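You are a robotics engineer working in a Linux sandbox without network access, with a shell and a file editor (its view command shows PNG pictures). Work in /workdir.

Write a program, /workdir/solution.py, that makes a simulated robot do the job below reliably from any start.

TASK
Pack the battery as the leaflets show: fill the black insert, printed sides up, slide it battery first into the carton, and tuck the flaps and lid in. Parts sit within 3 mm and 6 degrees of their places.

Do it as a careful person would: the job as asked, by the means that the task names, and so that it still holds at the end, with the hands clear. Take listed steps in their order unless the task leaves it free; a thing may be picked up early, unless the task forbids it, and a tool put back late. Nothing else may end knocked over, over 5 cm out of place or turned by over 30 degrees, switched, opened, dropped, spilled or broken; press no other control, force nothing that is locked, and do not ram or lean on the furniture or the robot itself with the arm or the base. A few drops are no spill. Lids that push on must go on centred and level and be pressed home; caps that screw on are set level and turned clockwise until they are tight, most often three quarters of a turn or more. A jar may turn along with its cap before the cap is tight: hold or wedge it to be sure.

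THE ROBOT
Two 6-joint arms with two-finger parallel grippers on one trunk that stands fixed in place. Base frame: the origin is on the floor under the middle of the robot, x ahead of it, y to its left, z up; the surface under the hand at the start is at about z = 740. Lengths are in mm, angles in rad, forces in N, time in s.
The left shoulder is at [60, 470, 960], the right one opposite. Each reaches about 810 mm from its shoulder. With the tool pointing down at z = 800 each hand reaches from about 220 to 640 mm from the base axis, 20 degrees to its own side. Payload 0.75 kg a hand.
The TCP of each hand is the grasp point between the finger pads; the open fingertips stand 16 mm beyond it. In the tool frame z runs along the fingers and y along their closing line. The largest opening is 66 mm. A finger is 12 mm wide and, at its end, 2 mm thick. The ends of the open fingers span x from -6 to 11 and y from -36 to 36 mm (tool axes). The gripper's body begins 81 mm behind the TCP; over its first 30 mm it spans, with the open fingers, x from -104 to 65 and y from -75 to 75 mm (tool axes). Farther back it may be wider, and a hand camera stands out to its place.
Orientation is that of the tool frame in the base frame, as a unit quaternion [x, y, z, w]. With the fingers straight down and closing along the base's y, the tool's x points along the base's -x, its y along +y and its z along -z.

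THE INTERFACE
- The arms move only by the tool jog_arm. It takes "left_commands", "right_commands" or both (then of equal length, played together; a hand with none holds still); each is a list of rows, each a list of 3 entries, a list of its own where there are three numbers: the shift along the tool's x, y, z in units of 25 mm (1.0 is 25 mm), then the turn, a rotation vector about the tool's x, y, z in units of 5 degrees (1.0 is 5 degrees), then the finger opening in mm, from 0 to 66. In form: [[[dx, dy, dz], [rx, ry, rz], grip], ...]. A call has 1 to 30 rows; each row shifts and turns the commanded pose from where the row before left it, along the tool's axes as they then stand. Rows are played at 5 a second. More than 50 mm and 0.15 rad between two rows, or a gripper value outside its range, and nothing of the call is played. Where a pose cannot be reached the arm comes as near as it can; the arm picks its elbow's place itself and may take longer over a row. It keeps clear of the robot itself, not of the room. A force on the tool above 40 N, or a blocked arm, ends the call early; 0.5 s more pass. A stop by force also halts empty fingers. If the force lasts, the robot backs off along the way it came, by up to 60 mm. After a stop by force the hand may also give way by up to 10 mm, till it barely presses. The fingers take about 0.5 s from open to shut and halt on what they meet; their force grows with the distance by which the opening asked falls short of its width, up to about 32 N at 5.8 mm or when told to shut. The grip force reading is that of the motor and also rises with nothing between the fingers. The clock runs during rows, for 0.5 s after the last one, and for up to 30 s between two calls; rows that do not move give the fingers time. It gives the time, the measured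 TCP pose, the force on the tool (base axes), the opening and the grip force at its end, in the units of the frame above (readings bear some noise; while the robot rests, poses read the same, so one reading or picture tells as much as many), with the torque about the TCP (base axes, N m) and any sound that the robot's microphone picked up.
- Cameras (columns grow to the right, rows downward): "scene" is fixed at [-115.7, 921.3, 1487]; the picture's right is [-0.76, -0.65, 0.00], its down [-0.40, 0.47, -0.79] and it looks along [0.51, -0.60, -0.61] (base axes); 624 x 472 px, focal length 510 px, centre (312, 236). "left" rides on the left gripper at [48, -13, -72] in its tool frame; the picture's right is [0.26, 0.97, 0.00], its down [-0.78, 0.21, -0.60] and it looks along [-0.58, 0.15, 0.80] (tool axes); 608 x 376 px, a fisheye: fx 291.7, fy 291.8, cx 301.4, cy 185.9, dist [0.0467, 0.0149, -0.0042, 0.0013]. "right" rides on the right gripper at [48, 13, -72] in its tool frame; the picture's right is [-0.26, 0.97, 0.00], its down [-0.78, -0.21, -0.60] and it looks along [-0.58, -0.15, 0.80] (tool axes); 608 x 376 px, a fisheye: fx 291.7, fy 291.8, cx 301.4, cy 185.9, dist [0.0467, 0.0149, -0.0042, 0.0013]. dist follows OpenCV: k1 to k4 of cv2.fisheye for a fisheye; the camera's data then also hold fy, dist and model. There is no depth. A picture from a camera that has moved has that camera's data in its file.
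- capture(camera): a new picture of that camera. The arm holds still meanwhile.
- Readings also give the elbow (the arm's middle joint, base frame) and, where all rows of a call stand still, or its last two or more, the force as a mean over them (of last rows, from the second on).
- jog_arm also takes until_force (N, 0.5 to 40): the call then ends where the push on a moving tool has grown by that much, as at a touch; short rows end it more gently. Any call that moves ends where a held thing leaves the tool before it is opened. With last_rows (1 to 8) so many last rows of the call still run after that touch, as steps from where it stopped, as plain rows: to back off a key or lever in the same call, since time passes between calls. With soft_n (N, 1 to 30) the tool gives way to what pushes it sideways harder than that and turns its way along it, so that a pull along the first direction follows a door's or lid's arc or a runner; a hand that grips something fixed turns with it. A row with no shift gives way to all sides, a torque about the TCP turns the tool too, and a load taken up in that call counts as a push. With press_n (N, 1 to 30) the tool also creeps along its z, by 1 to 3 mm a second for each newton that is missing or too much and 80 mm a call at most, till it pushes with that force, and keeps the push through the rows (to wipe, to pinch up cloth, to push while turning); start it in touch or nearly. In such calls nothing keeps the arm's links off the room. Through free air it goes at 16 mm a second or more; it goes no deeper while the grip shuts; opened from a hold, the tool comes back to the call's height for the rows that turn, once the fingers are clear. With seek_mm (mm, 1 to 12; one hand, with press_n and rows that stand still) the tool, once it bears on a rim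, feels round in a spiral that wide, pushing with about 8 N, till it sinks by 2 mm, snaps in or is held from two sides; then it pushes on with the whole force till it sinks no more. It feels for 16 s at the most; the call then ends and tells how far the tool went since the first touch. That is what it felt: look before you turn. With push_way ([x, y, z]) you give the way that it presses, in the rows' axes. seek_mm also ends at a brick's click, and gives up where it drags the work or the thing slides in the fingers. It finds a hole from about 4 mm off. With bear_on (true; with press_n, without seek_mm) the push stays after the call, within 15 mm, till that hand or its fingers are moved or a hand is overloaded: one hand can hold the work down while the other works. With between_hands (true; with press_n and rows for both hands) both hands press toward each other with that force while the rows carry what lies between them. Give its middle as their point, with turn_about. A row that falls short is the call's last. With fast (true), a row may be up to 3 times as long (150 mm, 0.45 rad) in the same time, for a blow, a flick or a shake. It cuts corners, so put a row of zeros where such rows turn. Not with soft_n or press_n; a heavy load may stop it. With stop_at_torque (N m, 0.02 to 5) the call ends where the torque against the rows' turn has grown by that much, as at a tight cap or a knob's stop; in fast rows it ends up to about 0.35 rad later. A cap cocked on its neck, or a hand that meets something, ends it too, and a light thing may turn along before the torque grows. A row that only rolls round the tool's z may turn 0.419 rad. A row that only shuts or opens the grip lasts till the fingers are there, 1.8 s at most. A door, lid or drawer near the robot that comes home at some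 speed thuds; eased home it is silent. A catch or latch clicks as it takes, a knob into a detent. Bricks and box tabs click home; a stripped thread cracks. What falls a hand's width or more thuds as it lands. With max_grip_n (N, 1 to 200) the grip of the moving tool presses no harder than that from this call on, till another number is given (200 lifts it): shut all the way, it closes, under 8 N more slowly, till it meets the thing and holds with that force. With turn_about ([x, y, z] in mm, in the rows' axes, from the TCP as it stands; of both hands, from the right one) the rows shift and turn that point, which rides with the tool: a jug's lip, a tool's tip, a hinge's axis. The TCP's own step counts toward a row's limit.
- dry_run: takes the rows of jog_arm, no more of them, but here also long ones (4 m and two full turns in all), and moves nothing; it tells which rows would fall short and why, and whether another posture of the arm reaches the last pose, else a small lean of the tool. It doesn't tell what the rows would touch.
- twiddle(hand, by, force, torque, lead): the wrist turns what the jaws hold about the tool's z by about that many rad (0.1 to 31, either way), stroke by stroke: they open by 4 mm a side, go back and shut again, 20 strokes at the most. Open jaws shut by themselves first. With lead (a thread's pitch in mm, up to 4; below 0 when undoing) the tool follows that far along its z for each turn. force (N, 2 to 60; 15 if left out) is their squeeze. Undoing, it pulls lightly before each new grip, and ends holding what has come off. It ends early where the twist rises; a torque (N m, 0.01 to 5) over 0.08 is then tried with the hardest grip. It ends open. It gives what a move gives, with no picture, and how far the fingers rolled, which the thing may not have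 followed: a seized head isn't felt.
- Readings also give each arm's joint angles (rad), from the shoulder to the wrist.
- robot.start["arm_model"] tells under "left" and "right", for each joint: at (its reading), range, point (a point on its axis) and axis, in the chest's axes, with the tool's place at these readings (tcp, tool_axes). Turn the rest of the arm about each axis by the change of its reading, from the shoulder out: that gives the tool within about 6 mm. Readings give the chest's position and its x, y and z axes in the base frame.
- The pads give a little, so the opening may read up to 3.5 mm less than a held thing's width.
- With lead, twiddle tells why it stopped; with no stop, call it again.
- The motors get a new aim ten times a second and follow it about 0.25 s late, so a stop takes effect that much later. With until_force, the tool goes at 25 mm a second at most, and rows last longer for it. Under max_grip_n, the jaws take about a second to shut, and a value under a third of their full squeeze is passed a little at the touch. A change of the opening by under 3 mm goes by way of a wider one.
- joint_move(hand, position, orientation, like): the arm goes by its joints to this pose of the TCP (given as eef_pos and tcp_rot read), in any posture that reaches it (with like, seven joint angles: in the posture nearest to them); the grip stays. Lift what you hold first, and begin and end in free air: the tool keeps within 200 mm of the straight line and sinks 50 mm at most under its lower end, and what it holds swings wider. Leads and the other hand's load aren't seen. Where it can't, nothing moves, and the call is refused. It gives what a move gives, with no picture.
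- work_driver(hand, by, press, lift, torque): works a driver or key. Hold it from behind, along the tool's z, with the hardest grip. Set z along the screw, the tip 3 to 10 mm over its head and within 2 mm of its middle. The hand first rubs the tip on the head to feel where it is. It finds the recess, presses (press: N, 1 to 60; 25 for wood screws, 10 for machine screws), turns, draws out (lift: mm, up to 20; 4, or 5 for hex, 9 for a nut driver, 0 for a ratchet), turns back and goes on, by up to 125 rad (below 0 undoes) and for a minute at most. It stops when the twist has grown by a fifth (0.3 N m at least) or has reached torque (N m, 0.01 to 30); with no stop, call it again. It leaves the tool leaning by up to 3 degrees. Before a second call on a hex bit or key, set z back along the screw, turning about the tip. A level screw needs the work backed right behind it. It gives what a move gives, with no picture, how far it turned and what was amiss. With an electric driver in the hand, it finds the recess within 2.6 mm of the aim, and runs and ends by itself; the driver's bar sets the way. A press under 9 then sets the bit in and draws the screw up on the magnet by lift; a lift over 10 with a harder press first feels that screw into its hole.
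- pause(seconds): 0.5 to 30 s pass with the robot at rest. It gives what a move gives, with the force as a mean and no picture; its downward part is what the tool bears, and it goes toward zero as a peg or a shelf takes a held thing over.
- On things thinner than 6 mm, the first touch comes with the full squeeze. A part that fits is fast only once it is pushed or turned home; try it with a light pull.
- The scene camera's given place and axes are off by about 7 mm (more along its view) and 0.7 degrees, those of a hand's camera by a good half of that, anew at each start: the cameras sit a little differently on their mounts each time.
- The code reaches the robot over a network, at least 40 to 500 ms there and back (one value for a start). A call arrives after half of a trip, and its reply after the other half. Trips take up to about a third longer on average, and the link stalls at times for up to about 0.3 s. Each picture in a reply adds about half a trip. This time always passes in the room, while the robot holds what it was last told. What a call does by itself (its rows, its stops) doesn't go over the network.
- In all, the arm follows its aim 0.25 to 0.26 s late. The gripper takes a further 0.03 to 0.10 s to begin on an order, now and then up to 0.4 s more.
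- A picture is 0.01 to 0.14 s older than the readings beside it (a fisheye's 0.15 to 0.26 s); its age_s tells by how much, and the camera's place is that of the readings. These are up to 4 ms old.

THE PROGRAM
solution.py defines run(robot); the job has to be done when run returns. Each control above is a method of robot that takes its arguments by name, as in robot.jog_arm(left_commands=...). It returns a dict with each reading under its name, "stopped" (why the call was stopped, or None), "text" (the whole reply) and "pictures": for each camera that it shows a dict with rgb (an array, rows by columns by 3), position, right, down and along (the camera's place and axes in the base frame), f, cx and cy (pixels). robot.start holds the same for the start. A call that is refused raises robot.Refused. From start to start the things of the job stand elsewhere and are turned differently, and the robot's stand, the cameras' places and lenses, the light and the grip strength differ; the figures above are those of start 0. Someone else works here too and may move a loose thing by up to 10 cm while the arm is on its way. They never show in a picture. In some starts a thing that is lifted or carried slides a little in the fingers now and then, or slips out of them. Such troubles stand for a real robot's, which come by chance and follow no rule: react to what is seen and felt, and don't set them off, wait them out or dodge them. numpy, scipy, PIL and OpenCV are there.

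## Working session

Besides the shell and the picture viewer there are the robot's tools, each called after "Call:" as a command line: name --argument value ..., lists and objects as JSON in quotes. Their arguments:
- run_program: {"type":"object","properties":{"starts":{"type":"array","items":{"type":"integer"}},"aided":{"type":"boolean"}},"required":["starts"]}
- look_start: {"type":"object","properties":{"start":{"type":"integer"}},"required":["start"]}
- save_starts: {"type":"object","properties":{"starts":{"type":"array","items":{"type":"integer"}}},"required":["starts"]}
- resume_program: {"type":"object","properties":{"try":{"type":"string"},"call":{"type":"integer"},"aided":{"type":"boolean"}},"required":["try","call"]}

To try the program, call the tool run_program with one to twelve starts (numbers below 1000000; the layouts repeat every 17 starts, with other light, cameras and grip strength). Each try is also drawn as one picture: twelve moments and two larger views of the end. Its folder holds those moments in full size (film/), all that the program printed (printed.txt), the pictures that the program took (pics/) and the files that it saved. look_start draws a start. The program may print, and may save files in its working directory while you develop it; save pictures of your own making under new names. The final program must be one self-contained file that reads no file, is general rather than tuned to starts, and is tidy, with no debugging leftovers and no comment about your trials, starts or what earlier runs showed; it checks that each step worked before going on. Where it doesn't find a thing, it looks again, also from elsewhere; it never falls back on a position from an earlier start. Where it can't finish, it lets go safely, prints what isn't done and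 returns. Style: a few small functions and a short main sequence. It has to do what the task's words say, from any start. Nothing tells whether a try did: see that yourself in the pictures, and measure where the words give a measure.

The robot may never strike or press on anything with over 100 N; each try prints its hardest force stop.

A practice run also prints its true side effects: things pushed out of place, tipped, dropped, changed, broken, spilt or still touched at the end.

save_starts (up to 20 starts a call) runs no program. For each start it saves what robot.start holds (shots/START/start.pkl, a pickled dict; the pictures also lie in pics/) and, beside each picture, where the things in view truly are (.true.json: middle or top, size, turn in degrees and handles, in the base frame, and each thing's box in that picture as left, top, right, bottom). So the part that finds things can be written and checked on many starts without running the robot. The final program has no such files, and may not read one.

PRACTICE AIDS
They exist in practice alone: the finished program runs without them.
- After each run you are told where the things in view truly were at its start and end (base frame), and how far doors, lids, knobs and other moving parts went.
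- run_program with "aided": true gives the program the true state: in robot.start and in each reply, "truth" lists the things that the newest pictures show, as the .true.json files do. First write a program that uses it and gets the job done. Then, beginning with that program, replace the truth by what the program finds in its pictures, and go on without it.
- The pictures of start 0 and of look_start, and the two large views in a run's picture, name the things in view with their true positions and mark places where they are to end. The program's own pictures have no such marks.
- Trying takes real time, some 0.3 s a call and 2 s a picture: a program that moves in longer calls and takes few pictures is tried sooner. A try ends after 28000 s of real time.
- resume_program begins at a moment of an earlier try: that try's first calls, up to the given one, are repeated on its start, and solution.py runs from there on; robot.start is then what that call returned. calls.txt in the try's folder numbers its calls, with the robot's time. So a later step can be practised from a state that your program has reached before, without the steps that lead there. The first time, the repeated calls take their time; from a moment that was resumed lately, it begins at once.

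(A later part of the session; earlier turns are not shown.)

View /workdir/v/scene.png

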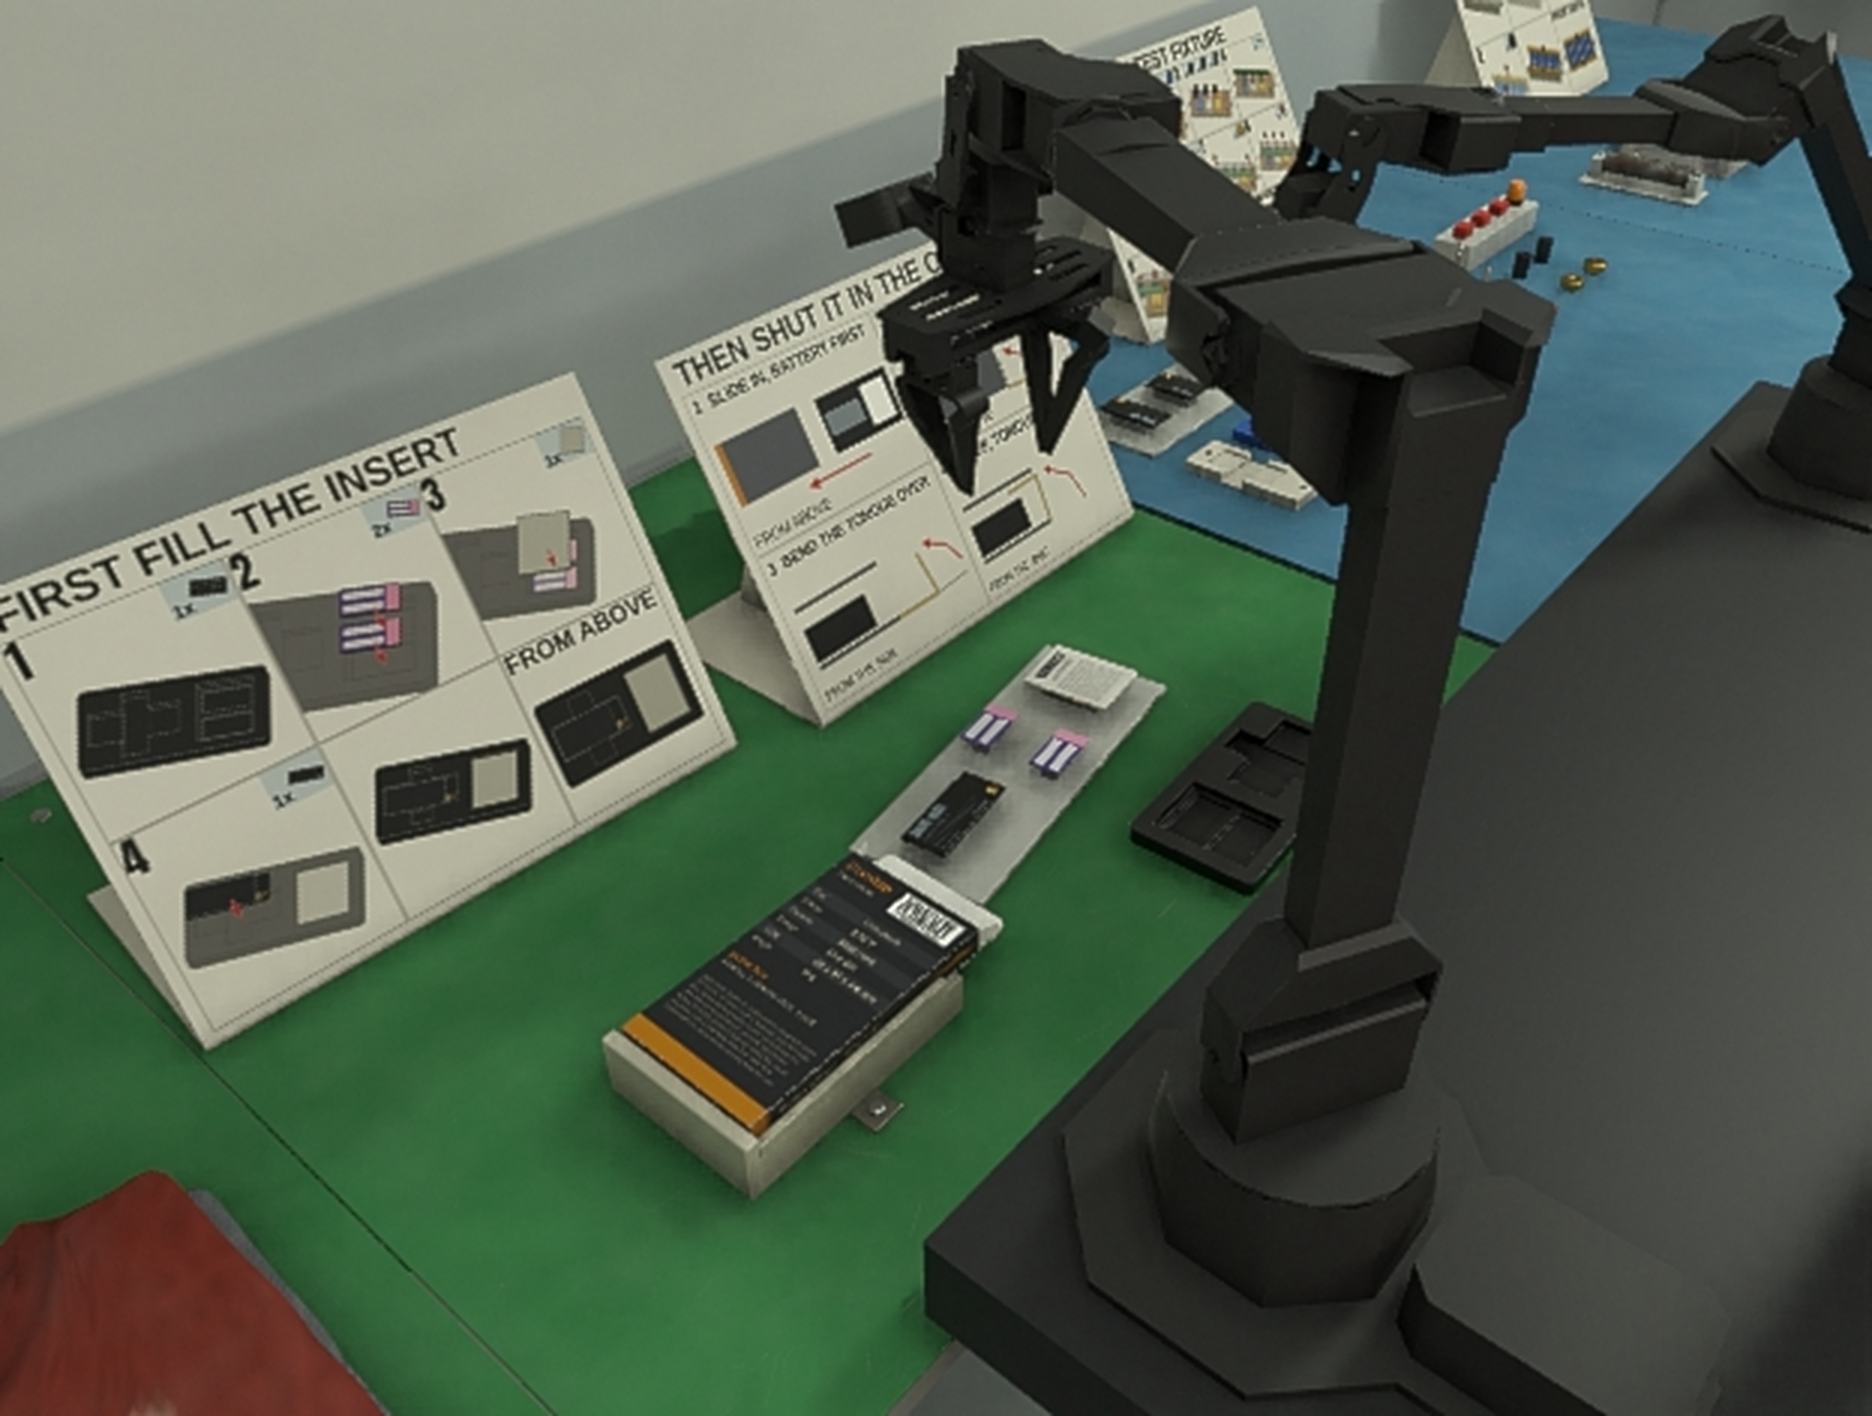

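View /workdir/v/left.png

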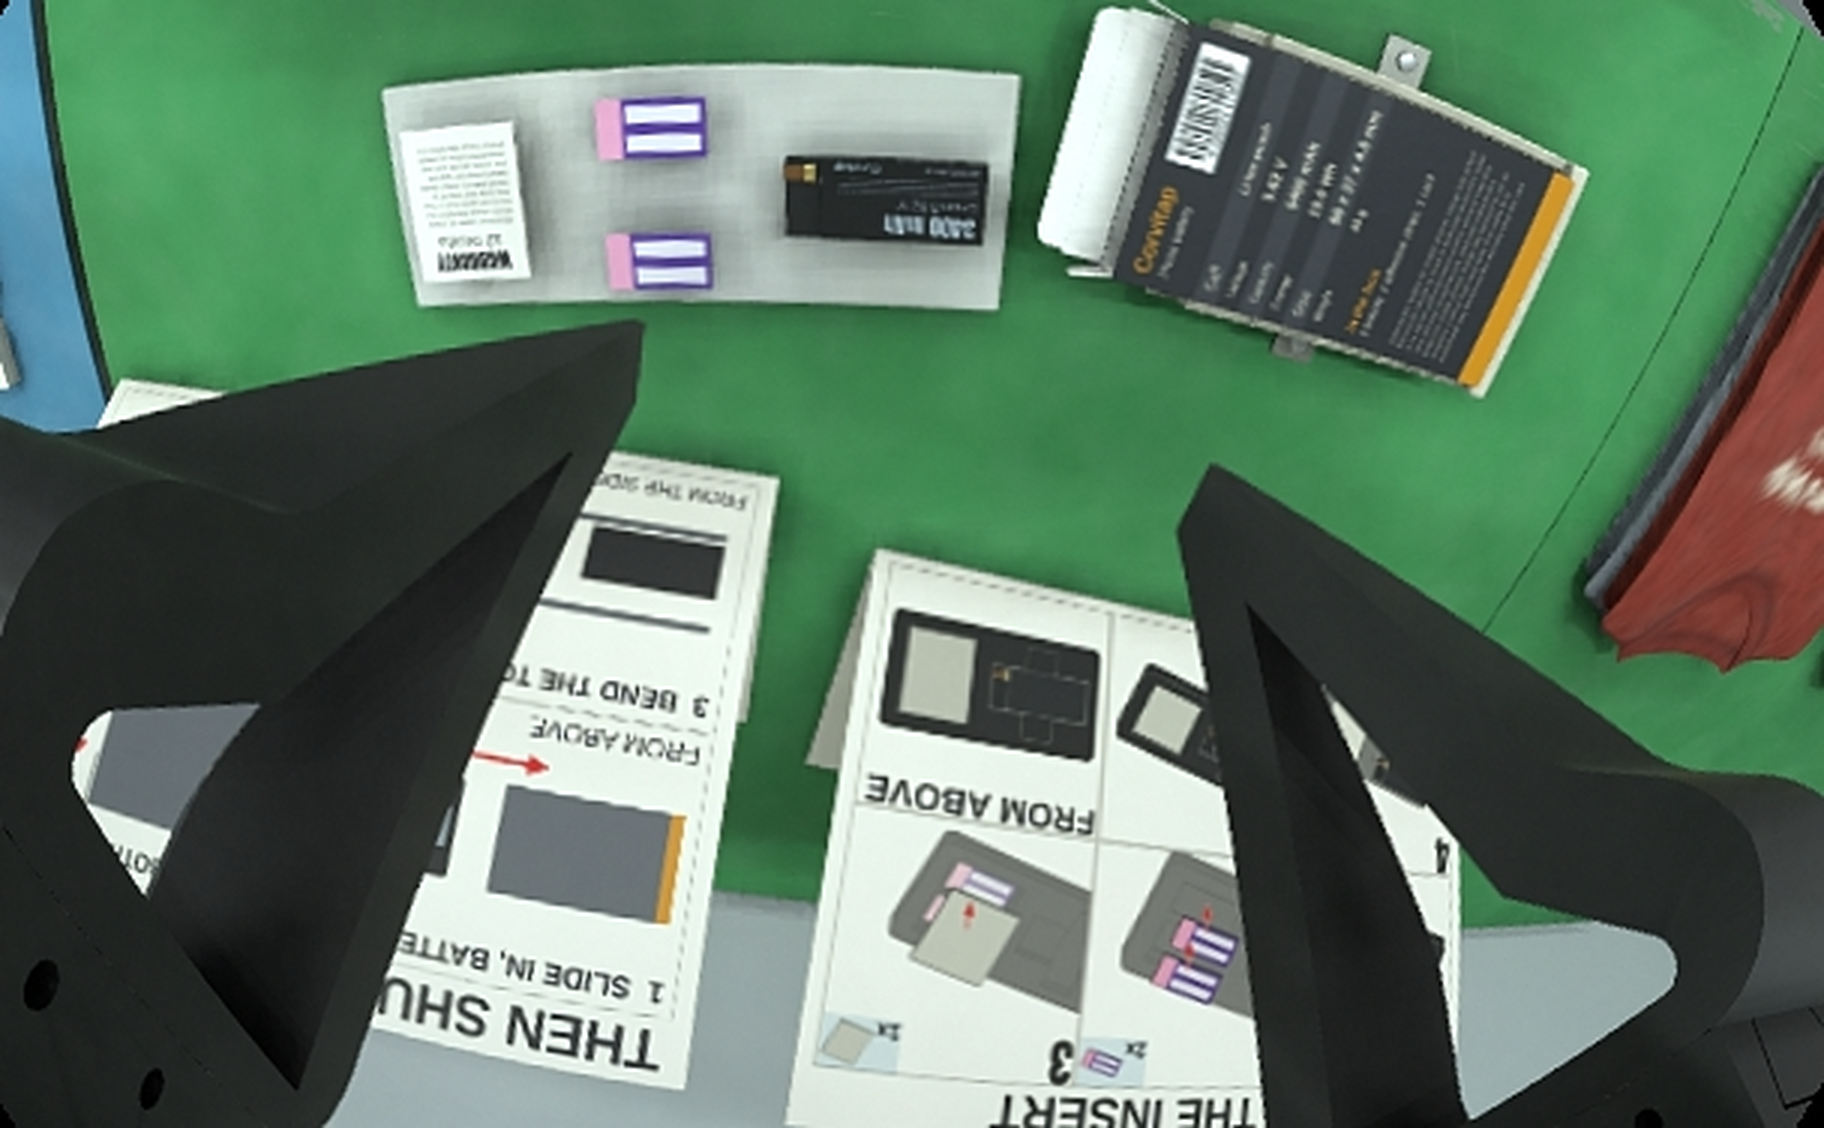

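```bash
cd /workdir; cat > mont.py <<'E'
import sys
from PIL import Image, ImageDraw
def mont(files,out,cols,scale=1,labels=None):
    ims=[Image.open(f).convert('RGB') if isinstance(f,str) else f for f in files]
    w=max(i.width for i in ims); h=max(i.height for i in ims)
    w=int(w*scale);h=int(h*scale)
    rows=(len(ims)+cols-1)//cols
    M=Image.new('RGB',(w*cols,h*rows))
    for k,i in enumerate(ims):
        i=i.resize((int(i.width*scale),int(i.height*scale)),Image.LANCZOS)
        d=ImageDraw.Draw(i); d.text((4,4),labels[k] if labels else (files[k][-28:] if isinstance(files[k],str) else str(k)),fill=(255,255,0))
        M.paste(i,((k%cols)*w,(k//cols)*h))
    M.save(out)
if __name__=='__main__':
    mont(sys.argv[4:],sys.argv[1],int(sys.argv[2]),float(sys.argv[3]))
E
python3 mont.py v/a.png 3 1 shots/{1,2,3,4,5,6,7,8,9}/pics/000_scene.png; python3 mont.py v/b.png 3 1 shots/{10,11,12,13,14,15,16}/pics/000_scene.png
```

```text
(no output)
```

View /workdir/v/a.png

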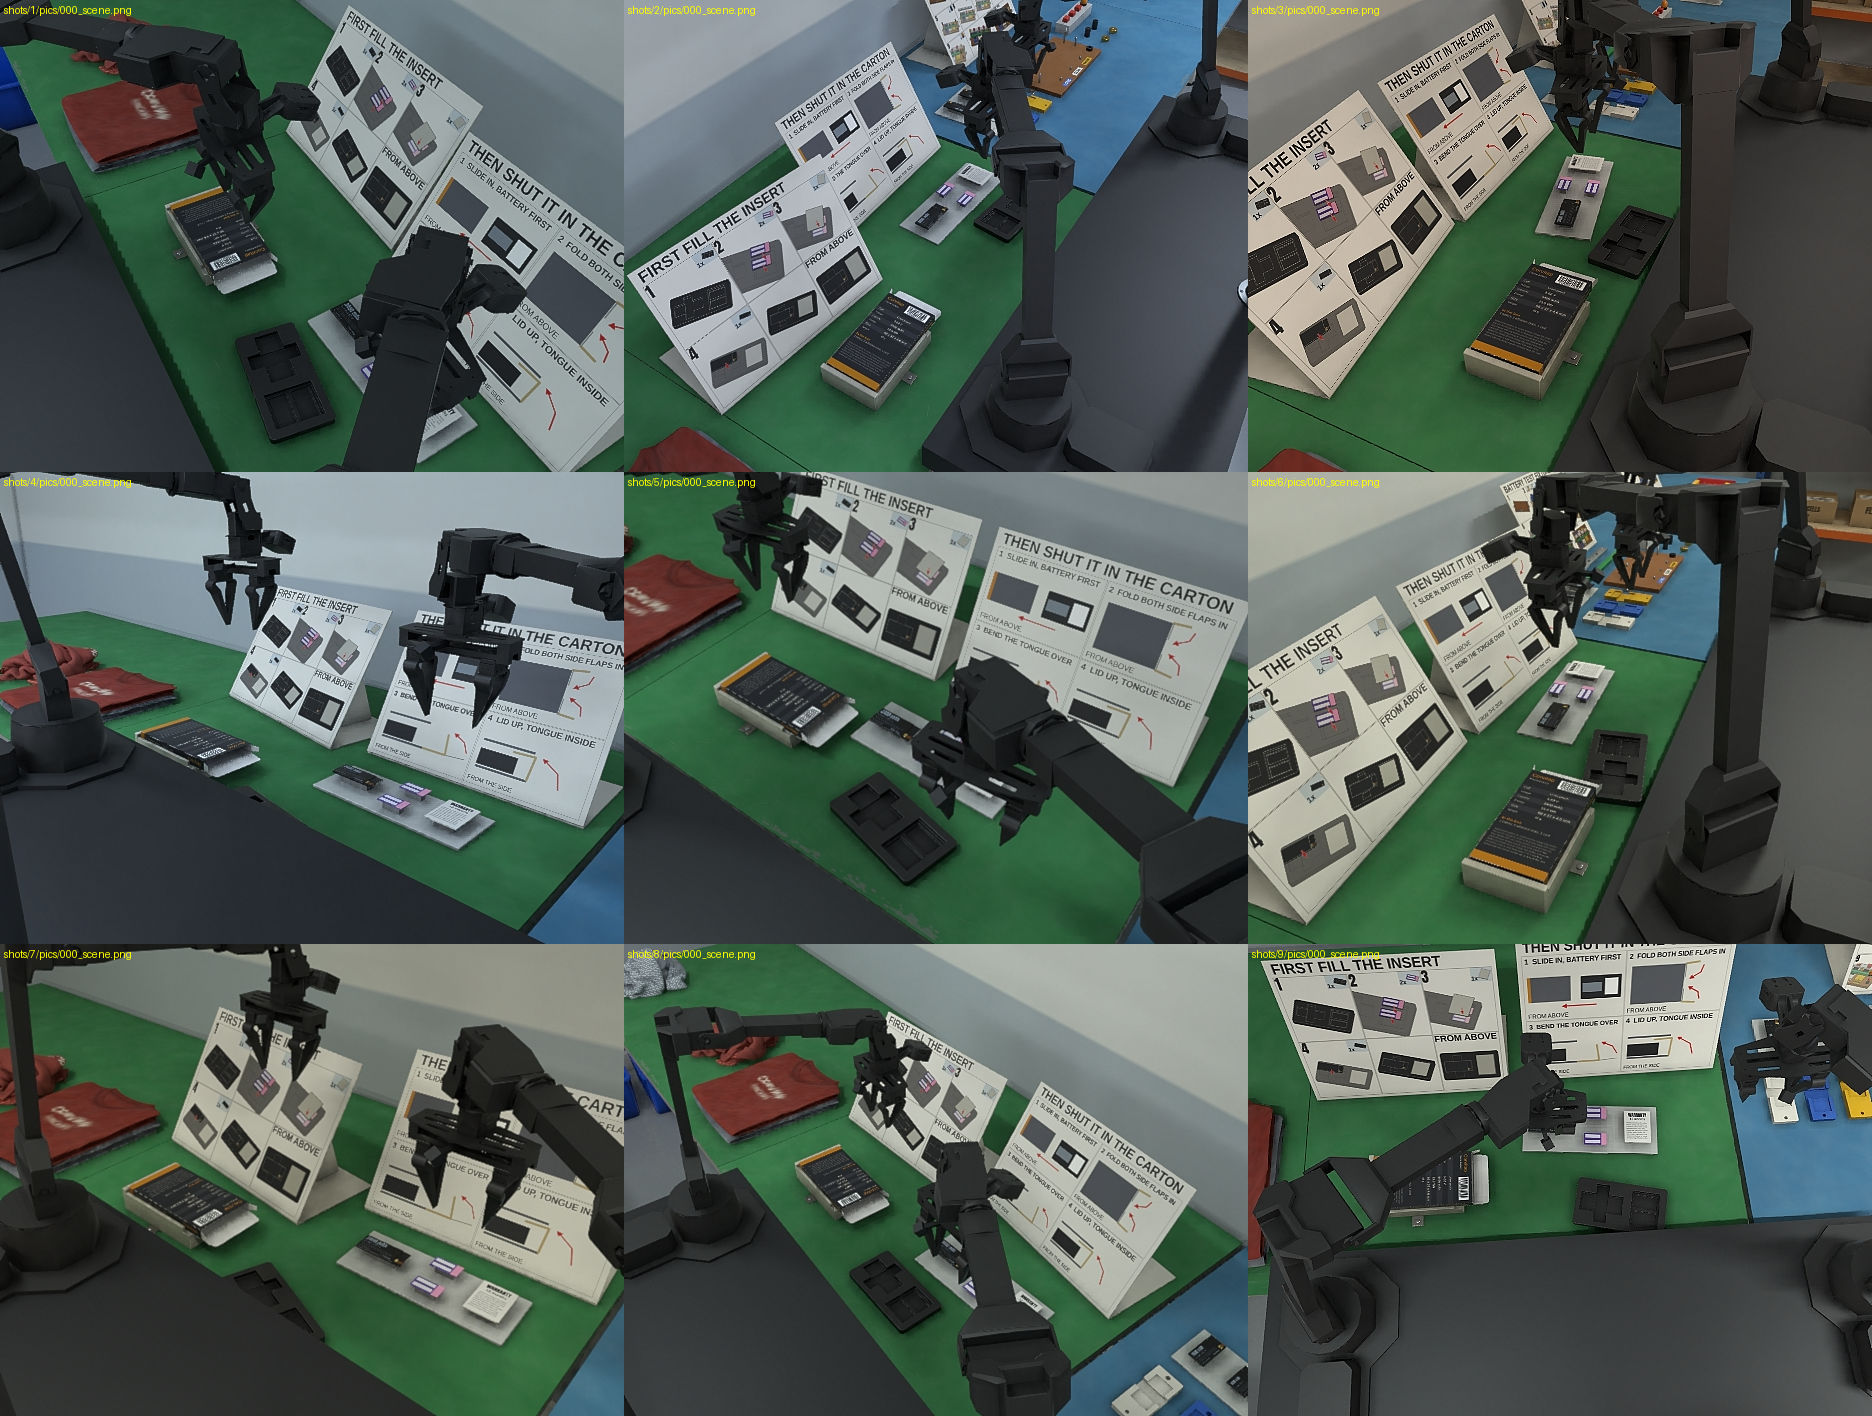

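View /workdir/v/b.png

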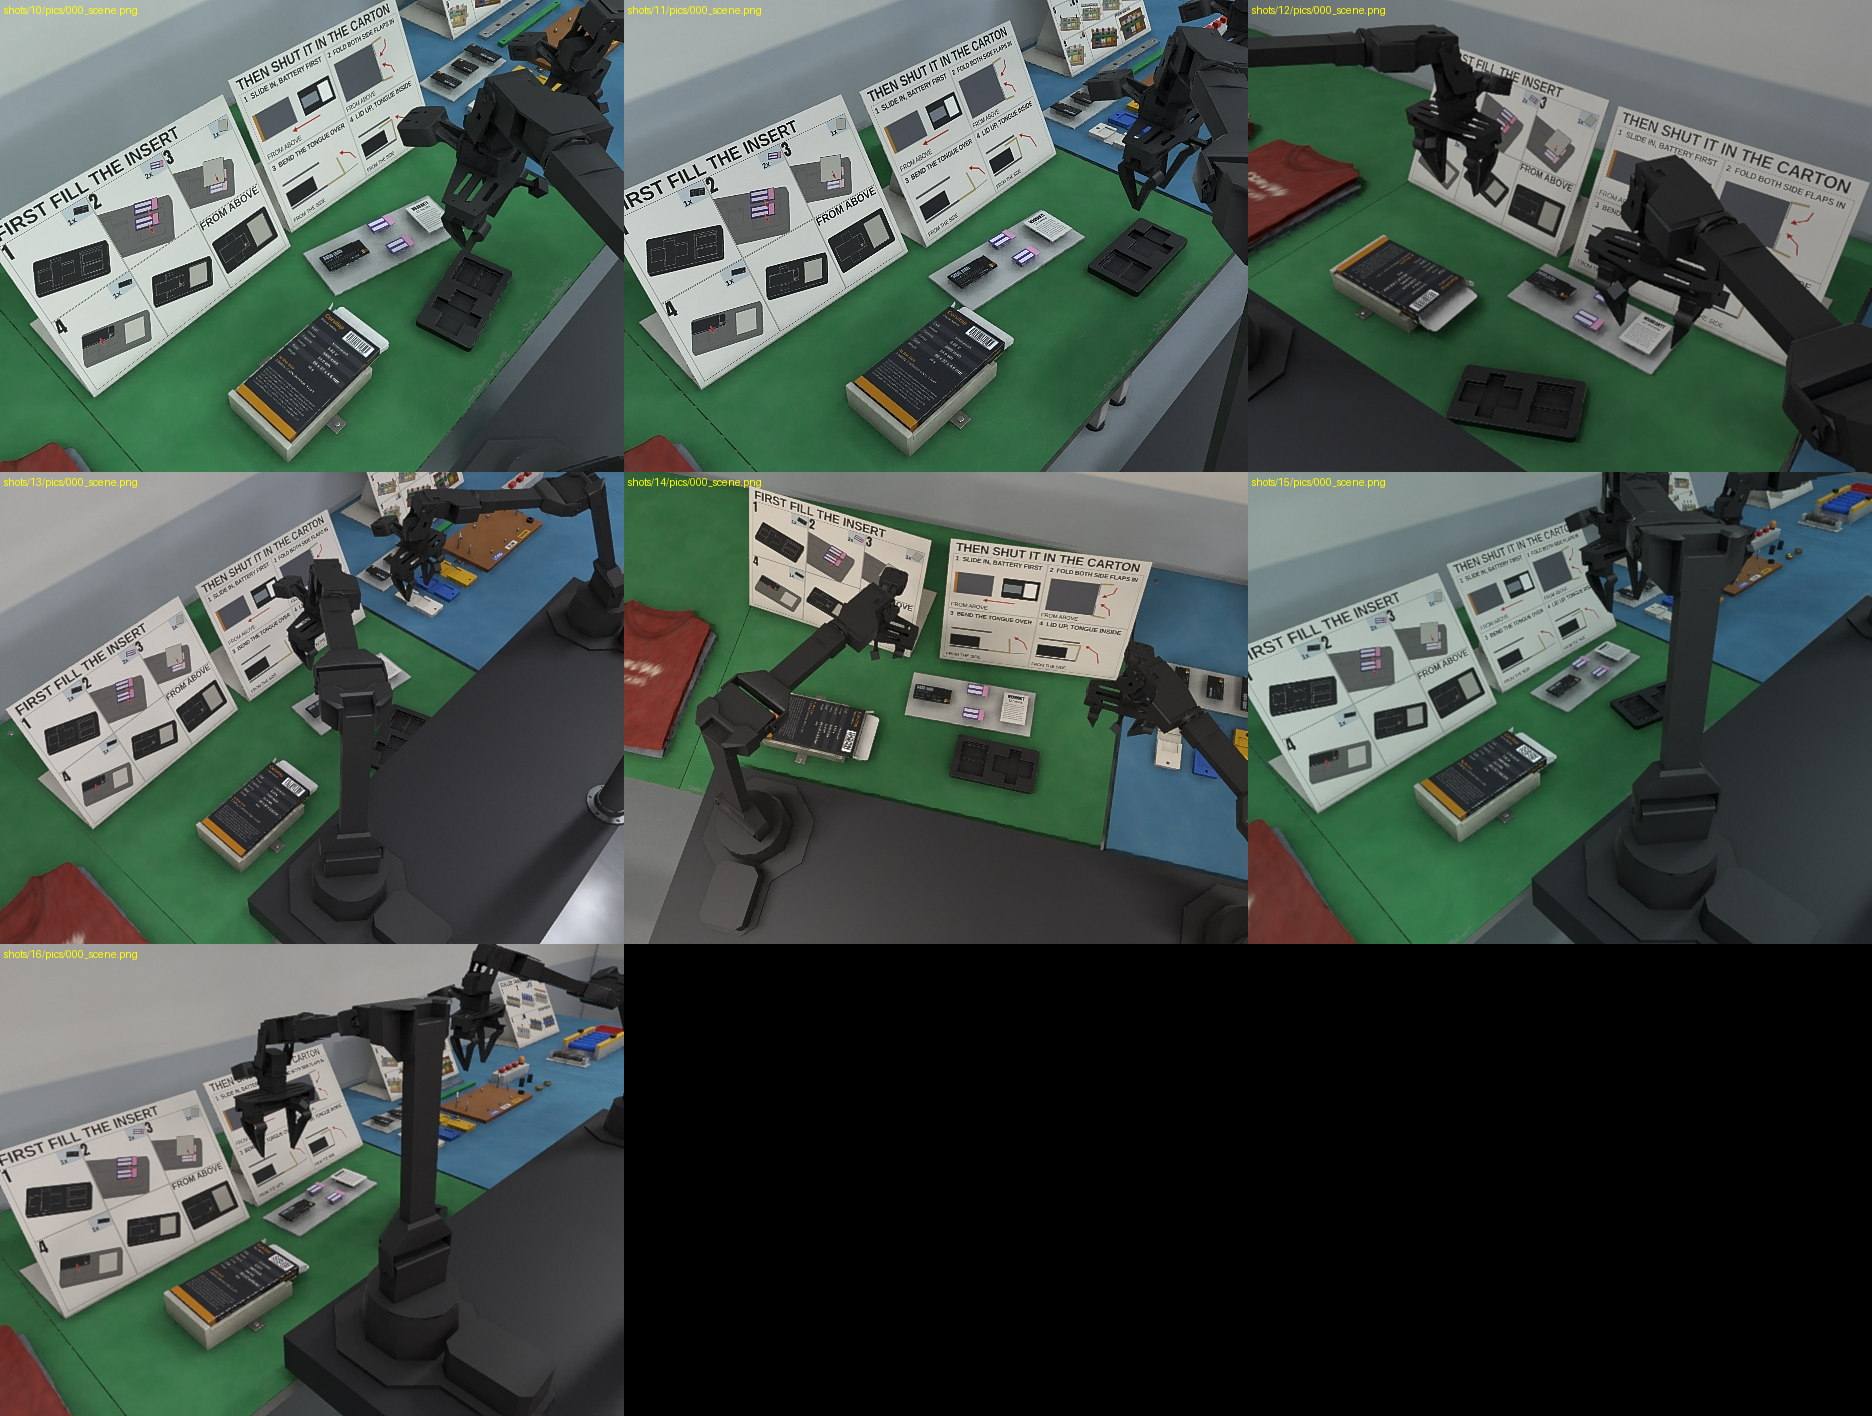

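Call:
look_start --start 12

```text
time: 0.0
left_eef_pos: [418.3, 321.4, 1001.0]
left_tcp_rot: [0.002, 1.0, 0.004, -0.01]
left_wrist_force: [-0.5, 1.0, -0.8]
left_wrist_torque: [-0.06, -0.02, -0.04]
left_gripper_width: 65.6
left_grasp_force: 0.1
left_joint angles: [0.393, 0.126, 0.0, 1.611, 0.0, 1.428, 0.389]
left_elbow: [147.9, 432.9, 1248.6]
right_eef_pos: [348.8, -41.6, 970.1]
right_tcp_rot: [-0.004, 1.0, -0.009, -0.008]
right_wrist_force: [0.1, 0.7, -0.3]
right_wrist_torque: [-0.04, -0.03, -0.03]
right_gripper_width: 65.9
right_grasp_force: 0.1
right_joint angles: [0.976, 0.613, 0.0, 0.963, 0.003, 1.588, 0.969]
right_elbow: [185.0, -288.8, 1173.6]
chest position: [-0.1, -0.1, 959.9]
chest axes: [[1.0, 0.0, 0.0], [0.0, 1.0, 0.0], [0.0, 0.0, 1.0]]
pictures: runs/002_start12/pics/000_scene.png, runs/002_start12/pics/000_right.png, runs/002_start12/pics/000_left.png
```

View /workdir/runs/002_start12/pics/000_scene.png

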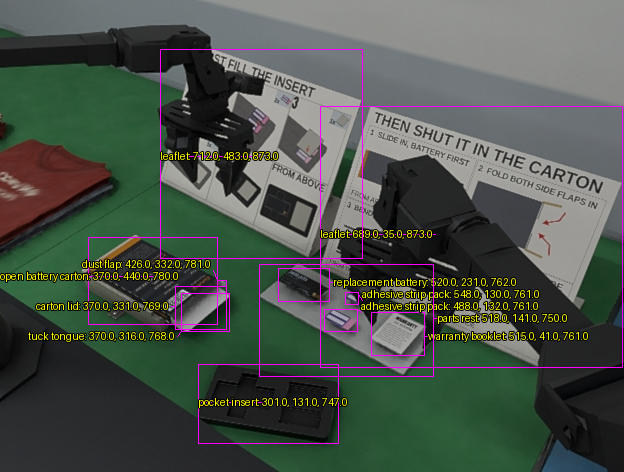

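```bash
cd /workdir; python3 -c "
from PIL import Image
im=Image.open('shots/12/pics/000_scene.png').crop((60,210,440,460)); im.resize((im.width*4,im.height*4),Image.LANCZOS).save('v/a.png')
"; ls runs
```

```text
002_start12
```

View /workdir/v/a.png

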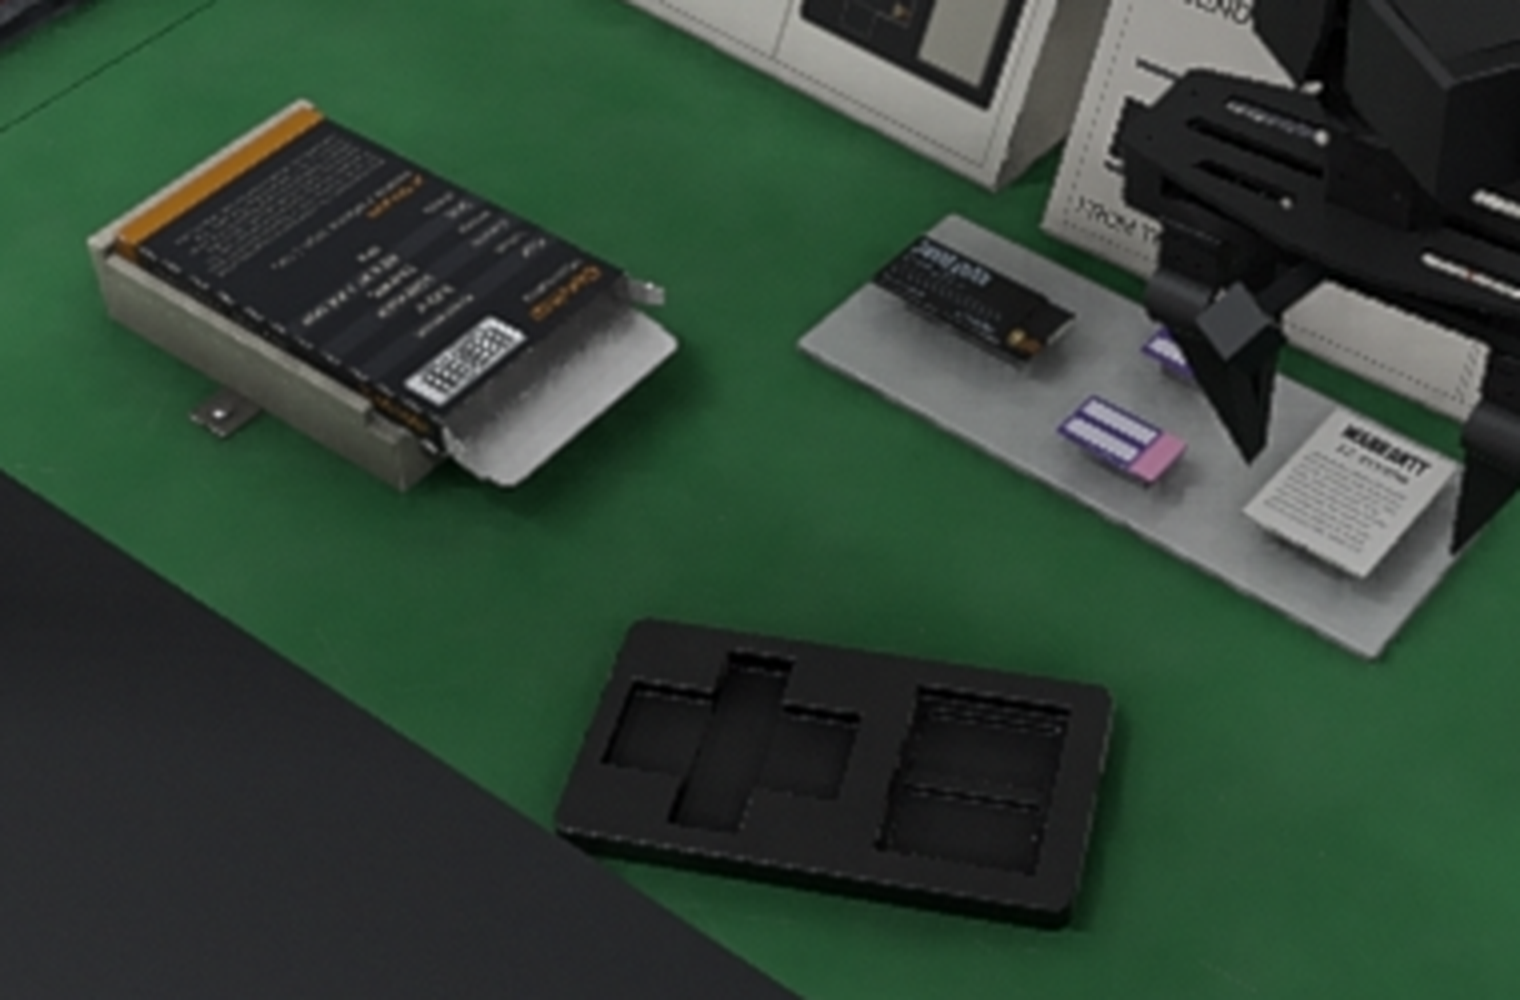

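```bash
cd /workdir; mkdir -p dev; cat > dev/base0.py <<'E'
import numpy as np, cv2, pickle, time
from scipy.spatial.transform import Rotation as Rot
np.set_printoptions(precision=2,suppress=True,linewidth=200)
DOWN=np.array([[-1,0,0],[0,1,0],[0,0,-1.]])
def rz(d): return Rot.from_euler('z',d,degrees=True).as_matrix()
def rx(d): return Rot.from_euler('x',d,degrees=True).as_matrix()
def ry(d): return Rot.from_euler('y',d,degrees=True).as_matrix()
LOG=[]
def log(tag,r):
    LOG.append((tag,{k:v for k,v in r.items() if k not in('arm_model',)}))
def dump():
    pickle.dump(LOG,open('log.pkl','wb'))
class Arm:
    def __init__(s,robot,name):
        s.robot=robot;s.name=name;s.read(robot.start);s.cp=s.p.copy();s.cR=s.R.copy();s.grip=66
    def read(s,r):
        s.r=r;s.p=np.array(r[s.name+'_eef_pos']);s.R=Rot.from_quat(r[s.name+'_tcp_rot']).as_matrix()
    def rows(s,p,R,grip,step=25,rstep=.1):
        d=p-s.cp;w=Rot.from_matrix(s.cR.T@R).as_rotvec()
        n=int(max(1,np.ceil(np.linalg.norm(d)/step),np.ceil(np.linalg.norm(w)/rstep)))
        out=[];C=s.cR
        for i in range(n):
            out.append([list(C.T@d/n/25),list(np.degrees(w/n)/5),grip]);C=C@Rot.from_rotvec(w/n).as_matrix()
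        return out
    def go(s,p,R=None,grip=None,step=25,hold=0,**k):
        p=np.array(p,float);R=s.cR if R is None else R;s.grip=s.grip if grip is None else grip
        rows=s.rows(p,R,s.grip,step)+[[[0,0,0],[0,0,0],s.grip]]*hold
        for i in range(0,len(rows),30):
            t=time.time()
            r=s.robot.jog_arm(**{s.name+'_commands':rows[i:i+30]},**k);s.read(r)
        s.cp=p;s.cR=R
        print(s.name,'go',p,'err',s.p-p,np.degrees(Rot.from_matrix(s.R@R.T).as_rotvec()),'F',r[s.name+'_wrist_force'],'w',r[s.name+'_gripper_width'],r['stopped'],list(r.get('pictures',{})),'t',r['time'])
        return r
    def look(s,tag=''):
        r=s.robot.capture(camera=s.name);log(tag,r);return r
E
cat > dev/e1.py <<'E'
def run(robot):
    L=Arm(robot,'left');Rr=Arm(robot,'right')
    print([ (t['name'],t['centre']) for t in robot.start['truth']])
    r=Rr.go([350,-300,1000],DOWN);print(r['text']);print(r.keys())
    r=L.go([300,200,950],DOWN)
    for i in range(3): L.go(L.cp)
    r=L.look('a');print(r['text']);print(r.keys())
    L.go([300,131,850],DOWN);L.look('ins')
    L.go([300,131,800],DOWN);L.look('ins')
    L.go([340,131,870],ry(36)@DOWN);L.look('ins top')
    L.go([340,131,830],ry(36)@DOWN);L.look('ins top')
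    L.go([340,131,880],DOWN)
    L.go([515,140,850],DOWN);L.look('rest')
    L.go([490,132,800],DOWN);L.look('rest')
    L.go([490,132,800],ry(-30)@DOWN);L.look('rest')
    L.go([490,132,850],DOWN)
    L.go([370,300,850],DOWN);L.look('carton')
    L.go([370,300,830],rz(90)@DOWN);L.look('carton')
    L.go([370,270,810],rx(25)@rz(90)@DOWN);L.look('carton')
    L.go([370,270,850],rz(90)@DOWN)
    dump()
E
cat dev/base0.py dev/e1.py > solution.py
```

```text
(no output)
```

Call:
run_program --starts '[12]' --aided true

```text
start 12: the program ran to its end; ended at 35 s after 29 calls; force stops 0; side effects: none; picture: runs/003_start12/film.png
truly, at the start (base frame, mm): pocket insert middle [301.0, 131.0, 747.0], turned -65.0 degrees; replacement battery middle [520.0, 231.0, 762.0], turned -92.0 degrees; warranty booklet middle [515.0, 41.0, 761.0], turned -92.0 degrees; adhesive strip pack middle [488.0, 132.0, 761.0], turned -92.0 degrees; adhesive strip pack middle [548.0, 130.0, 761.0], turned -92.0 degrees; open battery carton middle [370.0, 440.0, 780.0], turned 180.0 degrees; dust flap middle [426.0, 332.0, 781.0], turned to 105.0 degrees (shut 0.0, open 150.0); carton lid middle [370.0, 331.0, 769.0], turned to 100.0 degrees (shut 0.0, open 175.0); tuck tongue middle [370.0, 316.0, 768.0], turned to 80.0 degrees (shut -20.0, open 90.0); dust flap middle [314.0, 332.0, 781.0], turned to 105.0 degrees (shut 0.0, open 150.0); parts rest middle [518.0, 141.0, 750.0], turned -92.0 degrees; leaflet middle [689.0, 35.0, 873.0], turned -90.0 degrees; leaflet middle [712.0, 483.0, 873.0], turned -94.0 degrees; white cell nest middle [525.0, -338.0, 746.0], turned -90.0 degrees
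truly, at the end (base frame, mm): pocket insert middle [301.0, 131.0, 747.0], turned -65.0 degrees; replacement battery middle [520.0, 231.0, 762.0], turned -92.0 degrees; warranty booklet middle [515.0, 41.0, 761.0], turned -92.0 degrees; adhesive strip pack middle [488.0, 132.0, 761.0], turned -92.0 degrees; adhesive strip pack middle [548.0, 130.0, 761.0], turned -92.0 degrees; open battery carton middle [370.0, 440.0, 780.0], turned 180.0 degrees; tuck tongue middle [370.0, 316.0, 768.0], turned to 80.0 degrees (shut -20.0, open 90.0); carton lid middle [370.0, 331.0, 769.0], turned to 100.0 degrees (shut 0.0, open 175.0); dust flap middle [426.0, 332.0, 781.0], turned to 105.0 degrees (shut 0.0, open 150.0); dust flap middle [314.0, 332.0, 781.0], turned to 105.0 degrees (shut 0.0, open 150.0); parts rest middle [518.0, 141.0, 750.0], turned -92.0 degrees; white cell nest middle [525.0, -338.0, 746.0], turned -90.0 degrees; blue cell nest middle [525.0, -423.0, 746.0], turned -90.0 degrees; yellow cell nest middle [525.0, -508.0, 746.0], turned -90.0 degrees; leaflet middle [689.0, 35.0, 873.0], turned -90.0 degrees; leaflet middle [712.0, 483.0, 873.0], turned -94.0 degrees
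truly, parts that move: dust flap turns from 0 (shut) to 150 (open) degrees: 105 at the start, 105 to 105 on the way, 105 at the end; carton lid turns from 0 (shut) to 175 (open) degrees: 100 at the start, 100 to 100 on the way, 100 at the end; tuck tongue turns from -20 (shut) to 90 (open) degrees: 80 at the start, 80 to 80 on the way, 80 at the end; dust flap turns from 0 (shut) to 150 (open) degrees: 105 at the start, 105 to 105 on the way, 105 at the end; dust flap turns from 0 (shut) to 150 (open) degrees: 105 at the start, 105 to 105 on the way, 105 at the end
 1262.3]
right joints allow a turn about the tool's z of: [2.443, -3.491]
chest position: [-0.1, -0.1, 959.9]
chest axes: [[1.0, 0.0, 0.0], [0.0, 1.0, 0.0], [0.0, 0.0, 1.0]]
dict_keys(['stopped', 'text', 'time', 'left_eef_pos', 'left_tcp_rot', 'left_wrist_force', 'left_wrist_torque', 'left_gripper_width', 'left_grasp_force', 'left_joint angles', 'left_elbow', 'right_eef_pos', 'right_tcp_rot', 'right_wrist_force', 'right_wrist_torque', 'right_gripper_width', 'right_grasp_force', 'right_joint angles', 'right_elbow', "right joints allow a turn about the tool's z of", 'chest position', 'chest axes', 'truth', 'pictures'])
left go [300. 200. 950.] err [ 1.6 -0.5  3.4] [ 0.11 -0.34 -0.23] F [2.9, -1.2, 3.4] w 65.6 None [] t 5.0
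left go [300. 200. 950.] err [ 1.6 -0.3  3.2] [ 0.11 -0.34 -0.11] F [2.5, -2.7, 3.0] w 65.6 None [] t 5.9
left go [300. 200. 950.] err [ 1.5 -0.3  3.1] [ 0.11 -0.34 -0.11] F [2.0, -2.0, 2.6] w 65.6 None [] t 6.7
left go [300. 200. 950.] err [ 1.4 -0.2  2.9] [ 0.23 -0.34 -0.11] F [2.8, -2.2, 3.7] w 65.6 None [] t 7.5
taken
dict_keys(['stopped', 'text', 'taken', 'truth', 'pictures'])
left go [300. 131. 850.] err [-0.8  4.3  0.7] [ 0.92  0.   -0.11] F [-5.5, 8.6, 0.4] w 65.6 None [] t 9.4
left go [300. 131. 800.] err [ 3.5 -2.3  6.6] [ 0.   -0.57 -0.34] F [1.9, -1.2, 3.4] w 65.6 None [] t 10.7
left go [340. 131. 870.] err [0.6 1.7 1.1] [ 0.69 -0.62 -0.1 ] F [-11.3, 9.8, 1.6] w 65.6 None [] t 12.9
left go [340. 131. 830.] err [ 4.1 -2.3  4.9] [-0.04 -0.98 -0.11] F [2.5, -1.9, 3.3] w 65.6 None [] t 14.1
left go [340. 131. 880.] err [ 3.7  0.2 -5.7] [ 0.69  0.46 -0.23] F [8.4, -9.9, -2.7] w 65.6 None [] t 16.4
left go [515. 140. 850.] err [ 0.4 -0.2 -1.3] [0.34 0.23 0.  ] F [-16.0, 11.5, -0.4] w 65.6 None [] t 18.7
left go [490. 132. 800.] err [5.4 0.7 2.2] [ 0.   -0.23 -0.11] F [5.8, -3.3, 2.4] w 65.6 None [] t 20.2
left go [490. 132. 800.] err [  3.1   3.7 -10. ] [0.89 0.68 0.24] F [9.5, -8.7, -5.6] w 65.6 None [] t 22.4
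left go [490. 132. 850.] err [-1.8 -0.5  0.1] [ 0.46 -0.11 -0.11] F [-12.8, 9.9, 0.7] w 65.6 None [] t 24.5
left go [370. 300. 850.] err [ 3.2 -1.3 -2.7] [0.23 0.46 0.  ] F [8.7, -5.9, -3.4] w 65.6 None [] t 26.9
left go [370. 300. 830.] err [ 2.7 -0.9  4.3] [-0.16 -0.32 -0.65] F [-2.0, 1.5, 3.4] w 65.6 None [] t 31.0
left go [370. 270. 810.] err [1.1 2.2 3.1] [-0.19  0.04 -0.16] F [-7.6, 7.2, 2.4] w 65.6 None [] t 32.8
left go [370. 270. 850.] err [ 3.5 -1.1 -1.3] [ 0.32 -0.    0.  ] F [8.5, -6.9, -3.0] w 65.6 None [] t 34.7
```

```bash
cd /workdir; ls runs/003_start12 runs/003_start12/pics; head -30 runs/003_start12/printed.txt; head runs/003_start12/calls.txt; python3 mont.py v/a.png 3 1 runs/003_start12/pics/*left.png
```

```text
runs/003_start12:
calls.txt
film
film.png
log.pkl
pics
printed.txt
solution.py

runs/003_start12/pics:
000_left.json
000_left.png
000_right.json
000_right.png
000_scene.json
000_scene.png
007_left.json
007_left.png
009_left.json
009_left.png
012_left.json
012_left.png
014_left.json
014_left.png
016_left.json
016_left.png
020_left.json
020_left.png
022_left.json
022_left.png
025_left.json
025_left.png
028_left.json
028_left.png
031_left.json
031_left.png
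033_left.json
033_left.png
[('pocket insert', [301.0, 131.0, 747.0]), ('replacement battery', [520.0, 231.0, 762.0]), ('warranty booklet', [515.0, 41.0, 761.0]), ('adhesive strip pack', [488.0, 132.0, 761.0]), ('adhesive strip pack', [548.0, 130.0, 761.0]), ('open battery carton', [370.0, 440.0, 780.0]), ('dust flap', [426.0, 332.0, 781.0]), ('carton lid', [370.0, 331.0, 769.0]), ('tuck tongue', [370.0, 316.0, 768.0]), ('dust flap', [314.0, 332.0, 781.0]), ('parts rest', [518.0, 141.0, 750.0]), ('leaflet', [689.0, 35.0, 873.0]), ('leaflet', [712.0, 483.0, 873.0]), ('white cell nest', [525.0, -338.0, 746.0])]
right go [ 350. -300. 1000.] err [ 0.   2.6 -2.5] [ 0.34  0.46 -0.11] F [7.3, 4.6, 0.9] w 65.9 None [] t 2.8
time: 2.8
left_eef_pos: [418.2, 321.4, 1001.1]
left_tcp_rot: [0.002, 1.0, 0.004, -0.01]
left_wrist_force: [-1.8, 1.1, -1.1]
left_wrist_torque: [-0.01, -0.08, 0.01]
left_gripper_width: 65.6
left_grasp_force: 0.1
left_joint angles: [0.393, 0.126, 0.0, 1.611, 0.0, 1.429, 0.389]
left_elbow: [147.9, 432.9, 1248.6]
right_eef_pos: [350.0, -297.4, 997.5]
right_tcp_rot: [0.001, 1.0, 0.003, -0.004]
right_wrist_force: [7.3, 4.6, 0.9]
right_wrist_torque: [-0.16, 0.02, -0.06]
right_gripper_width: 65.9
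right_grasp_force: 0.1
right_joint angles: [0.531, -0.047, 0.0, 1.838, 0.01, 1.356, 0.529]
right_elbow: [99.6, -447.7, 1262.3]
right joints allow a turn about the tool's z of: [2.443, -3.491]
chest position: [-0.1, -0.1, 959.9]
chest axes: [[1.0, 0.0, 0.0], [0.0, 1.0, 0.0], [0.0, 0.0, 1.0]]
dict_keys(['stopped', 'text', 'time', 'left_eef_pos', 'left_tcp_rot', 'left_wrist_force', 'left_wrist_torque', 'left_gripper_width', 'left_grasp_force', 'left_joint angles', 'left_elbow', 'right_eef_pos', 'right_tcp_rot', 'right_wrist_force', 'right_wrist_torque', 'right_gripper_width', 'right_grasp_force', 'right_joint angles', 'right_elbow', "right joints allow a turn about the tool's z of", 'chest position', 'chest axes', 'truth', 'pictures'])
left go [300. 200. 950.] err [ 1.6 -0.5  3.4] [ 0.11 -0.34 -0.23] F [2.9, -1.2, 3.4] w 65.6 None [] t 5.0
left go [300. 200. 950.] err [ 1.6 -0.3  3.2] [ 0.11 -0.34 -0.11] F [2.5, -2.7, 3.0] w 65.6 None [] t 5.9
left go [300. 200. 950.] err [ 1.5 -0.3  3.1] [ 0.11 -0.34 -0.11] F [2.0, -2.0, 2.6] w 65.6 None [] t 6.7
left go [300. 200. 950.] err [ 1.4 -0.2  2.9] [ 0.23 -0.34 -0.11] F [2.8, -2.2, 3.7] w 65.6 None [] t 7.5
taken
dict_keys(['stopped', 'text', 'taken', 'truth', 'pictures'])
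left go [300. 131. 850.] err [-0.8  4.3  0.7] [ 0.92  0.   -0.11] F [-5.5, 8.6, 0.4] w 65.6 None [] t 9.4
1 2.8 s jog_arm
2 5.0 s jog_arm
3 5.9 s jog_arm
4 6.7 s jog_arm
5 7.5 s jog_arm
6 7.7 s capture
7 9.4 s jog_arm
8 9.5 s capture
9 10.7 s jog_arm
10 10.8 s capture
```

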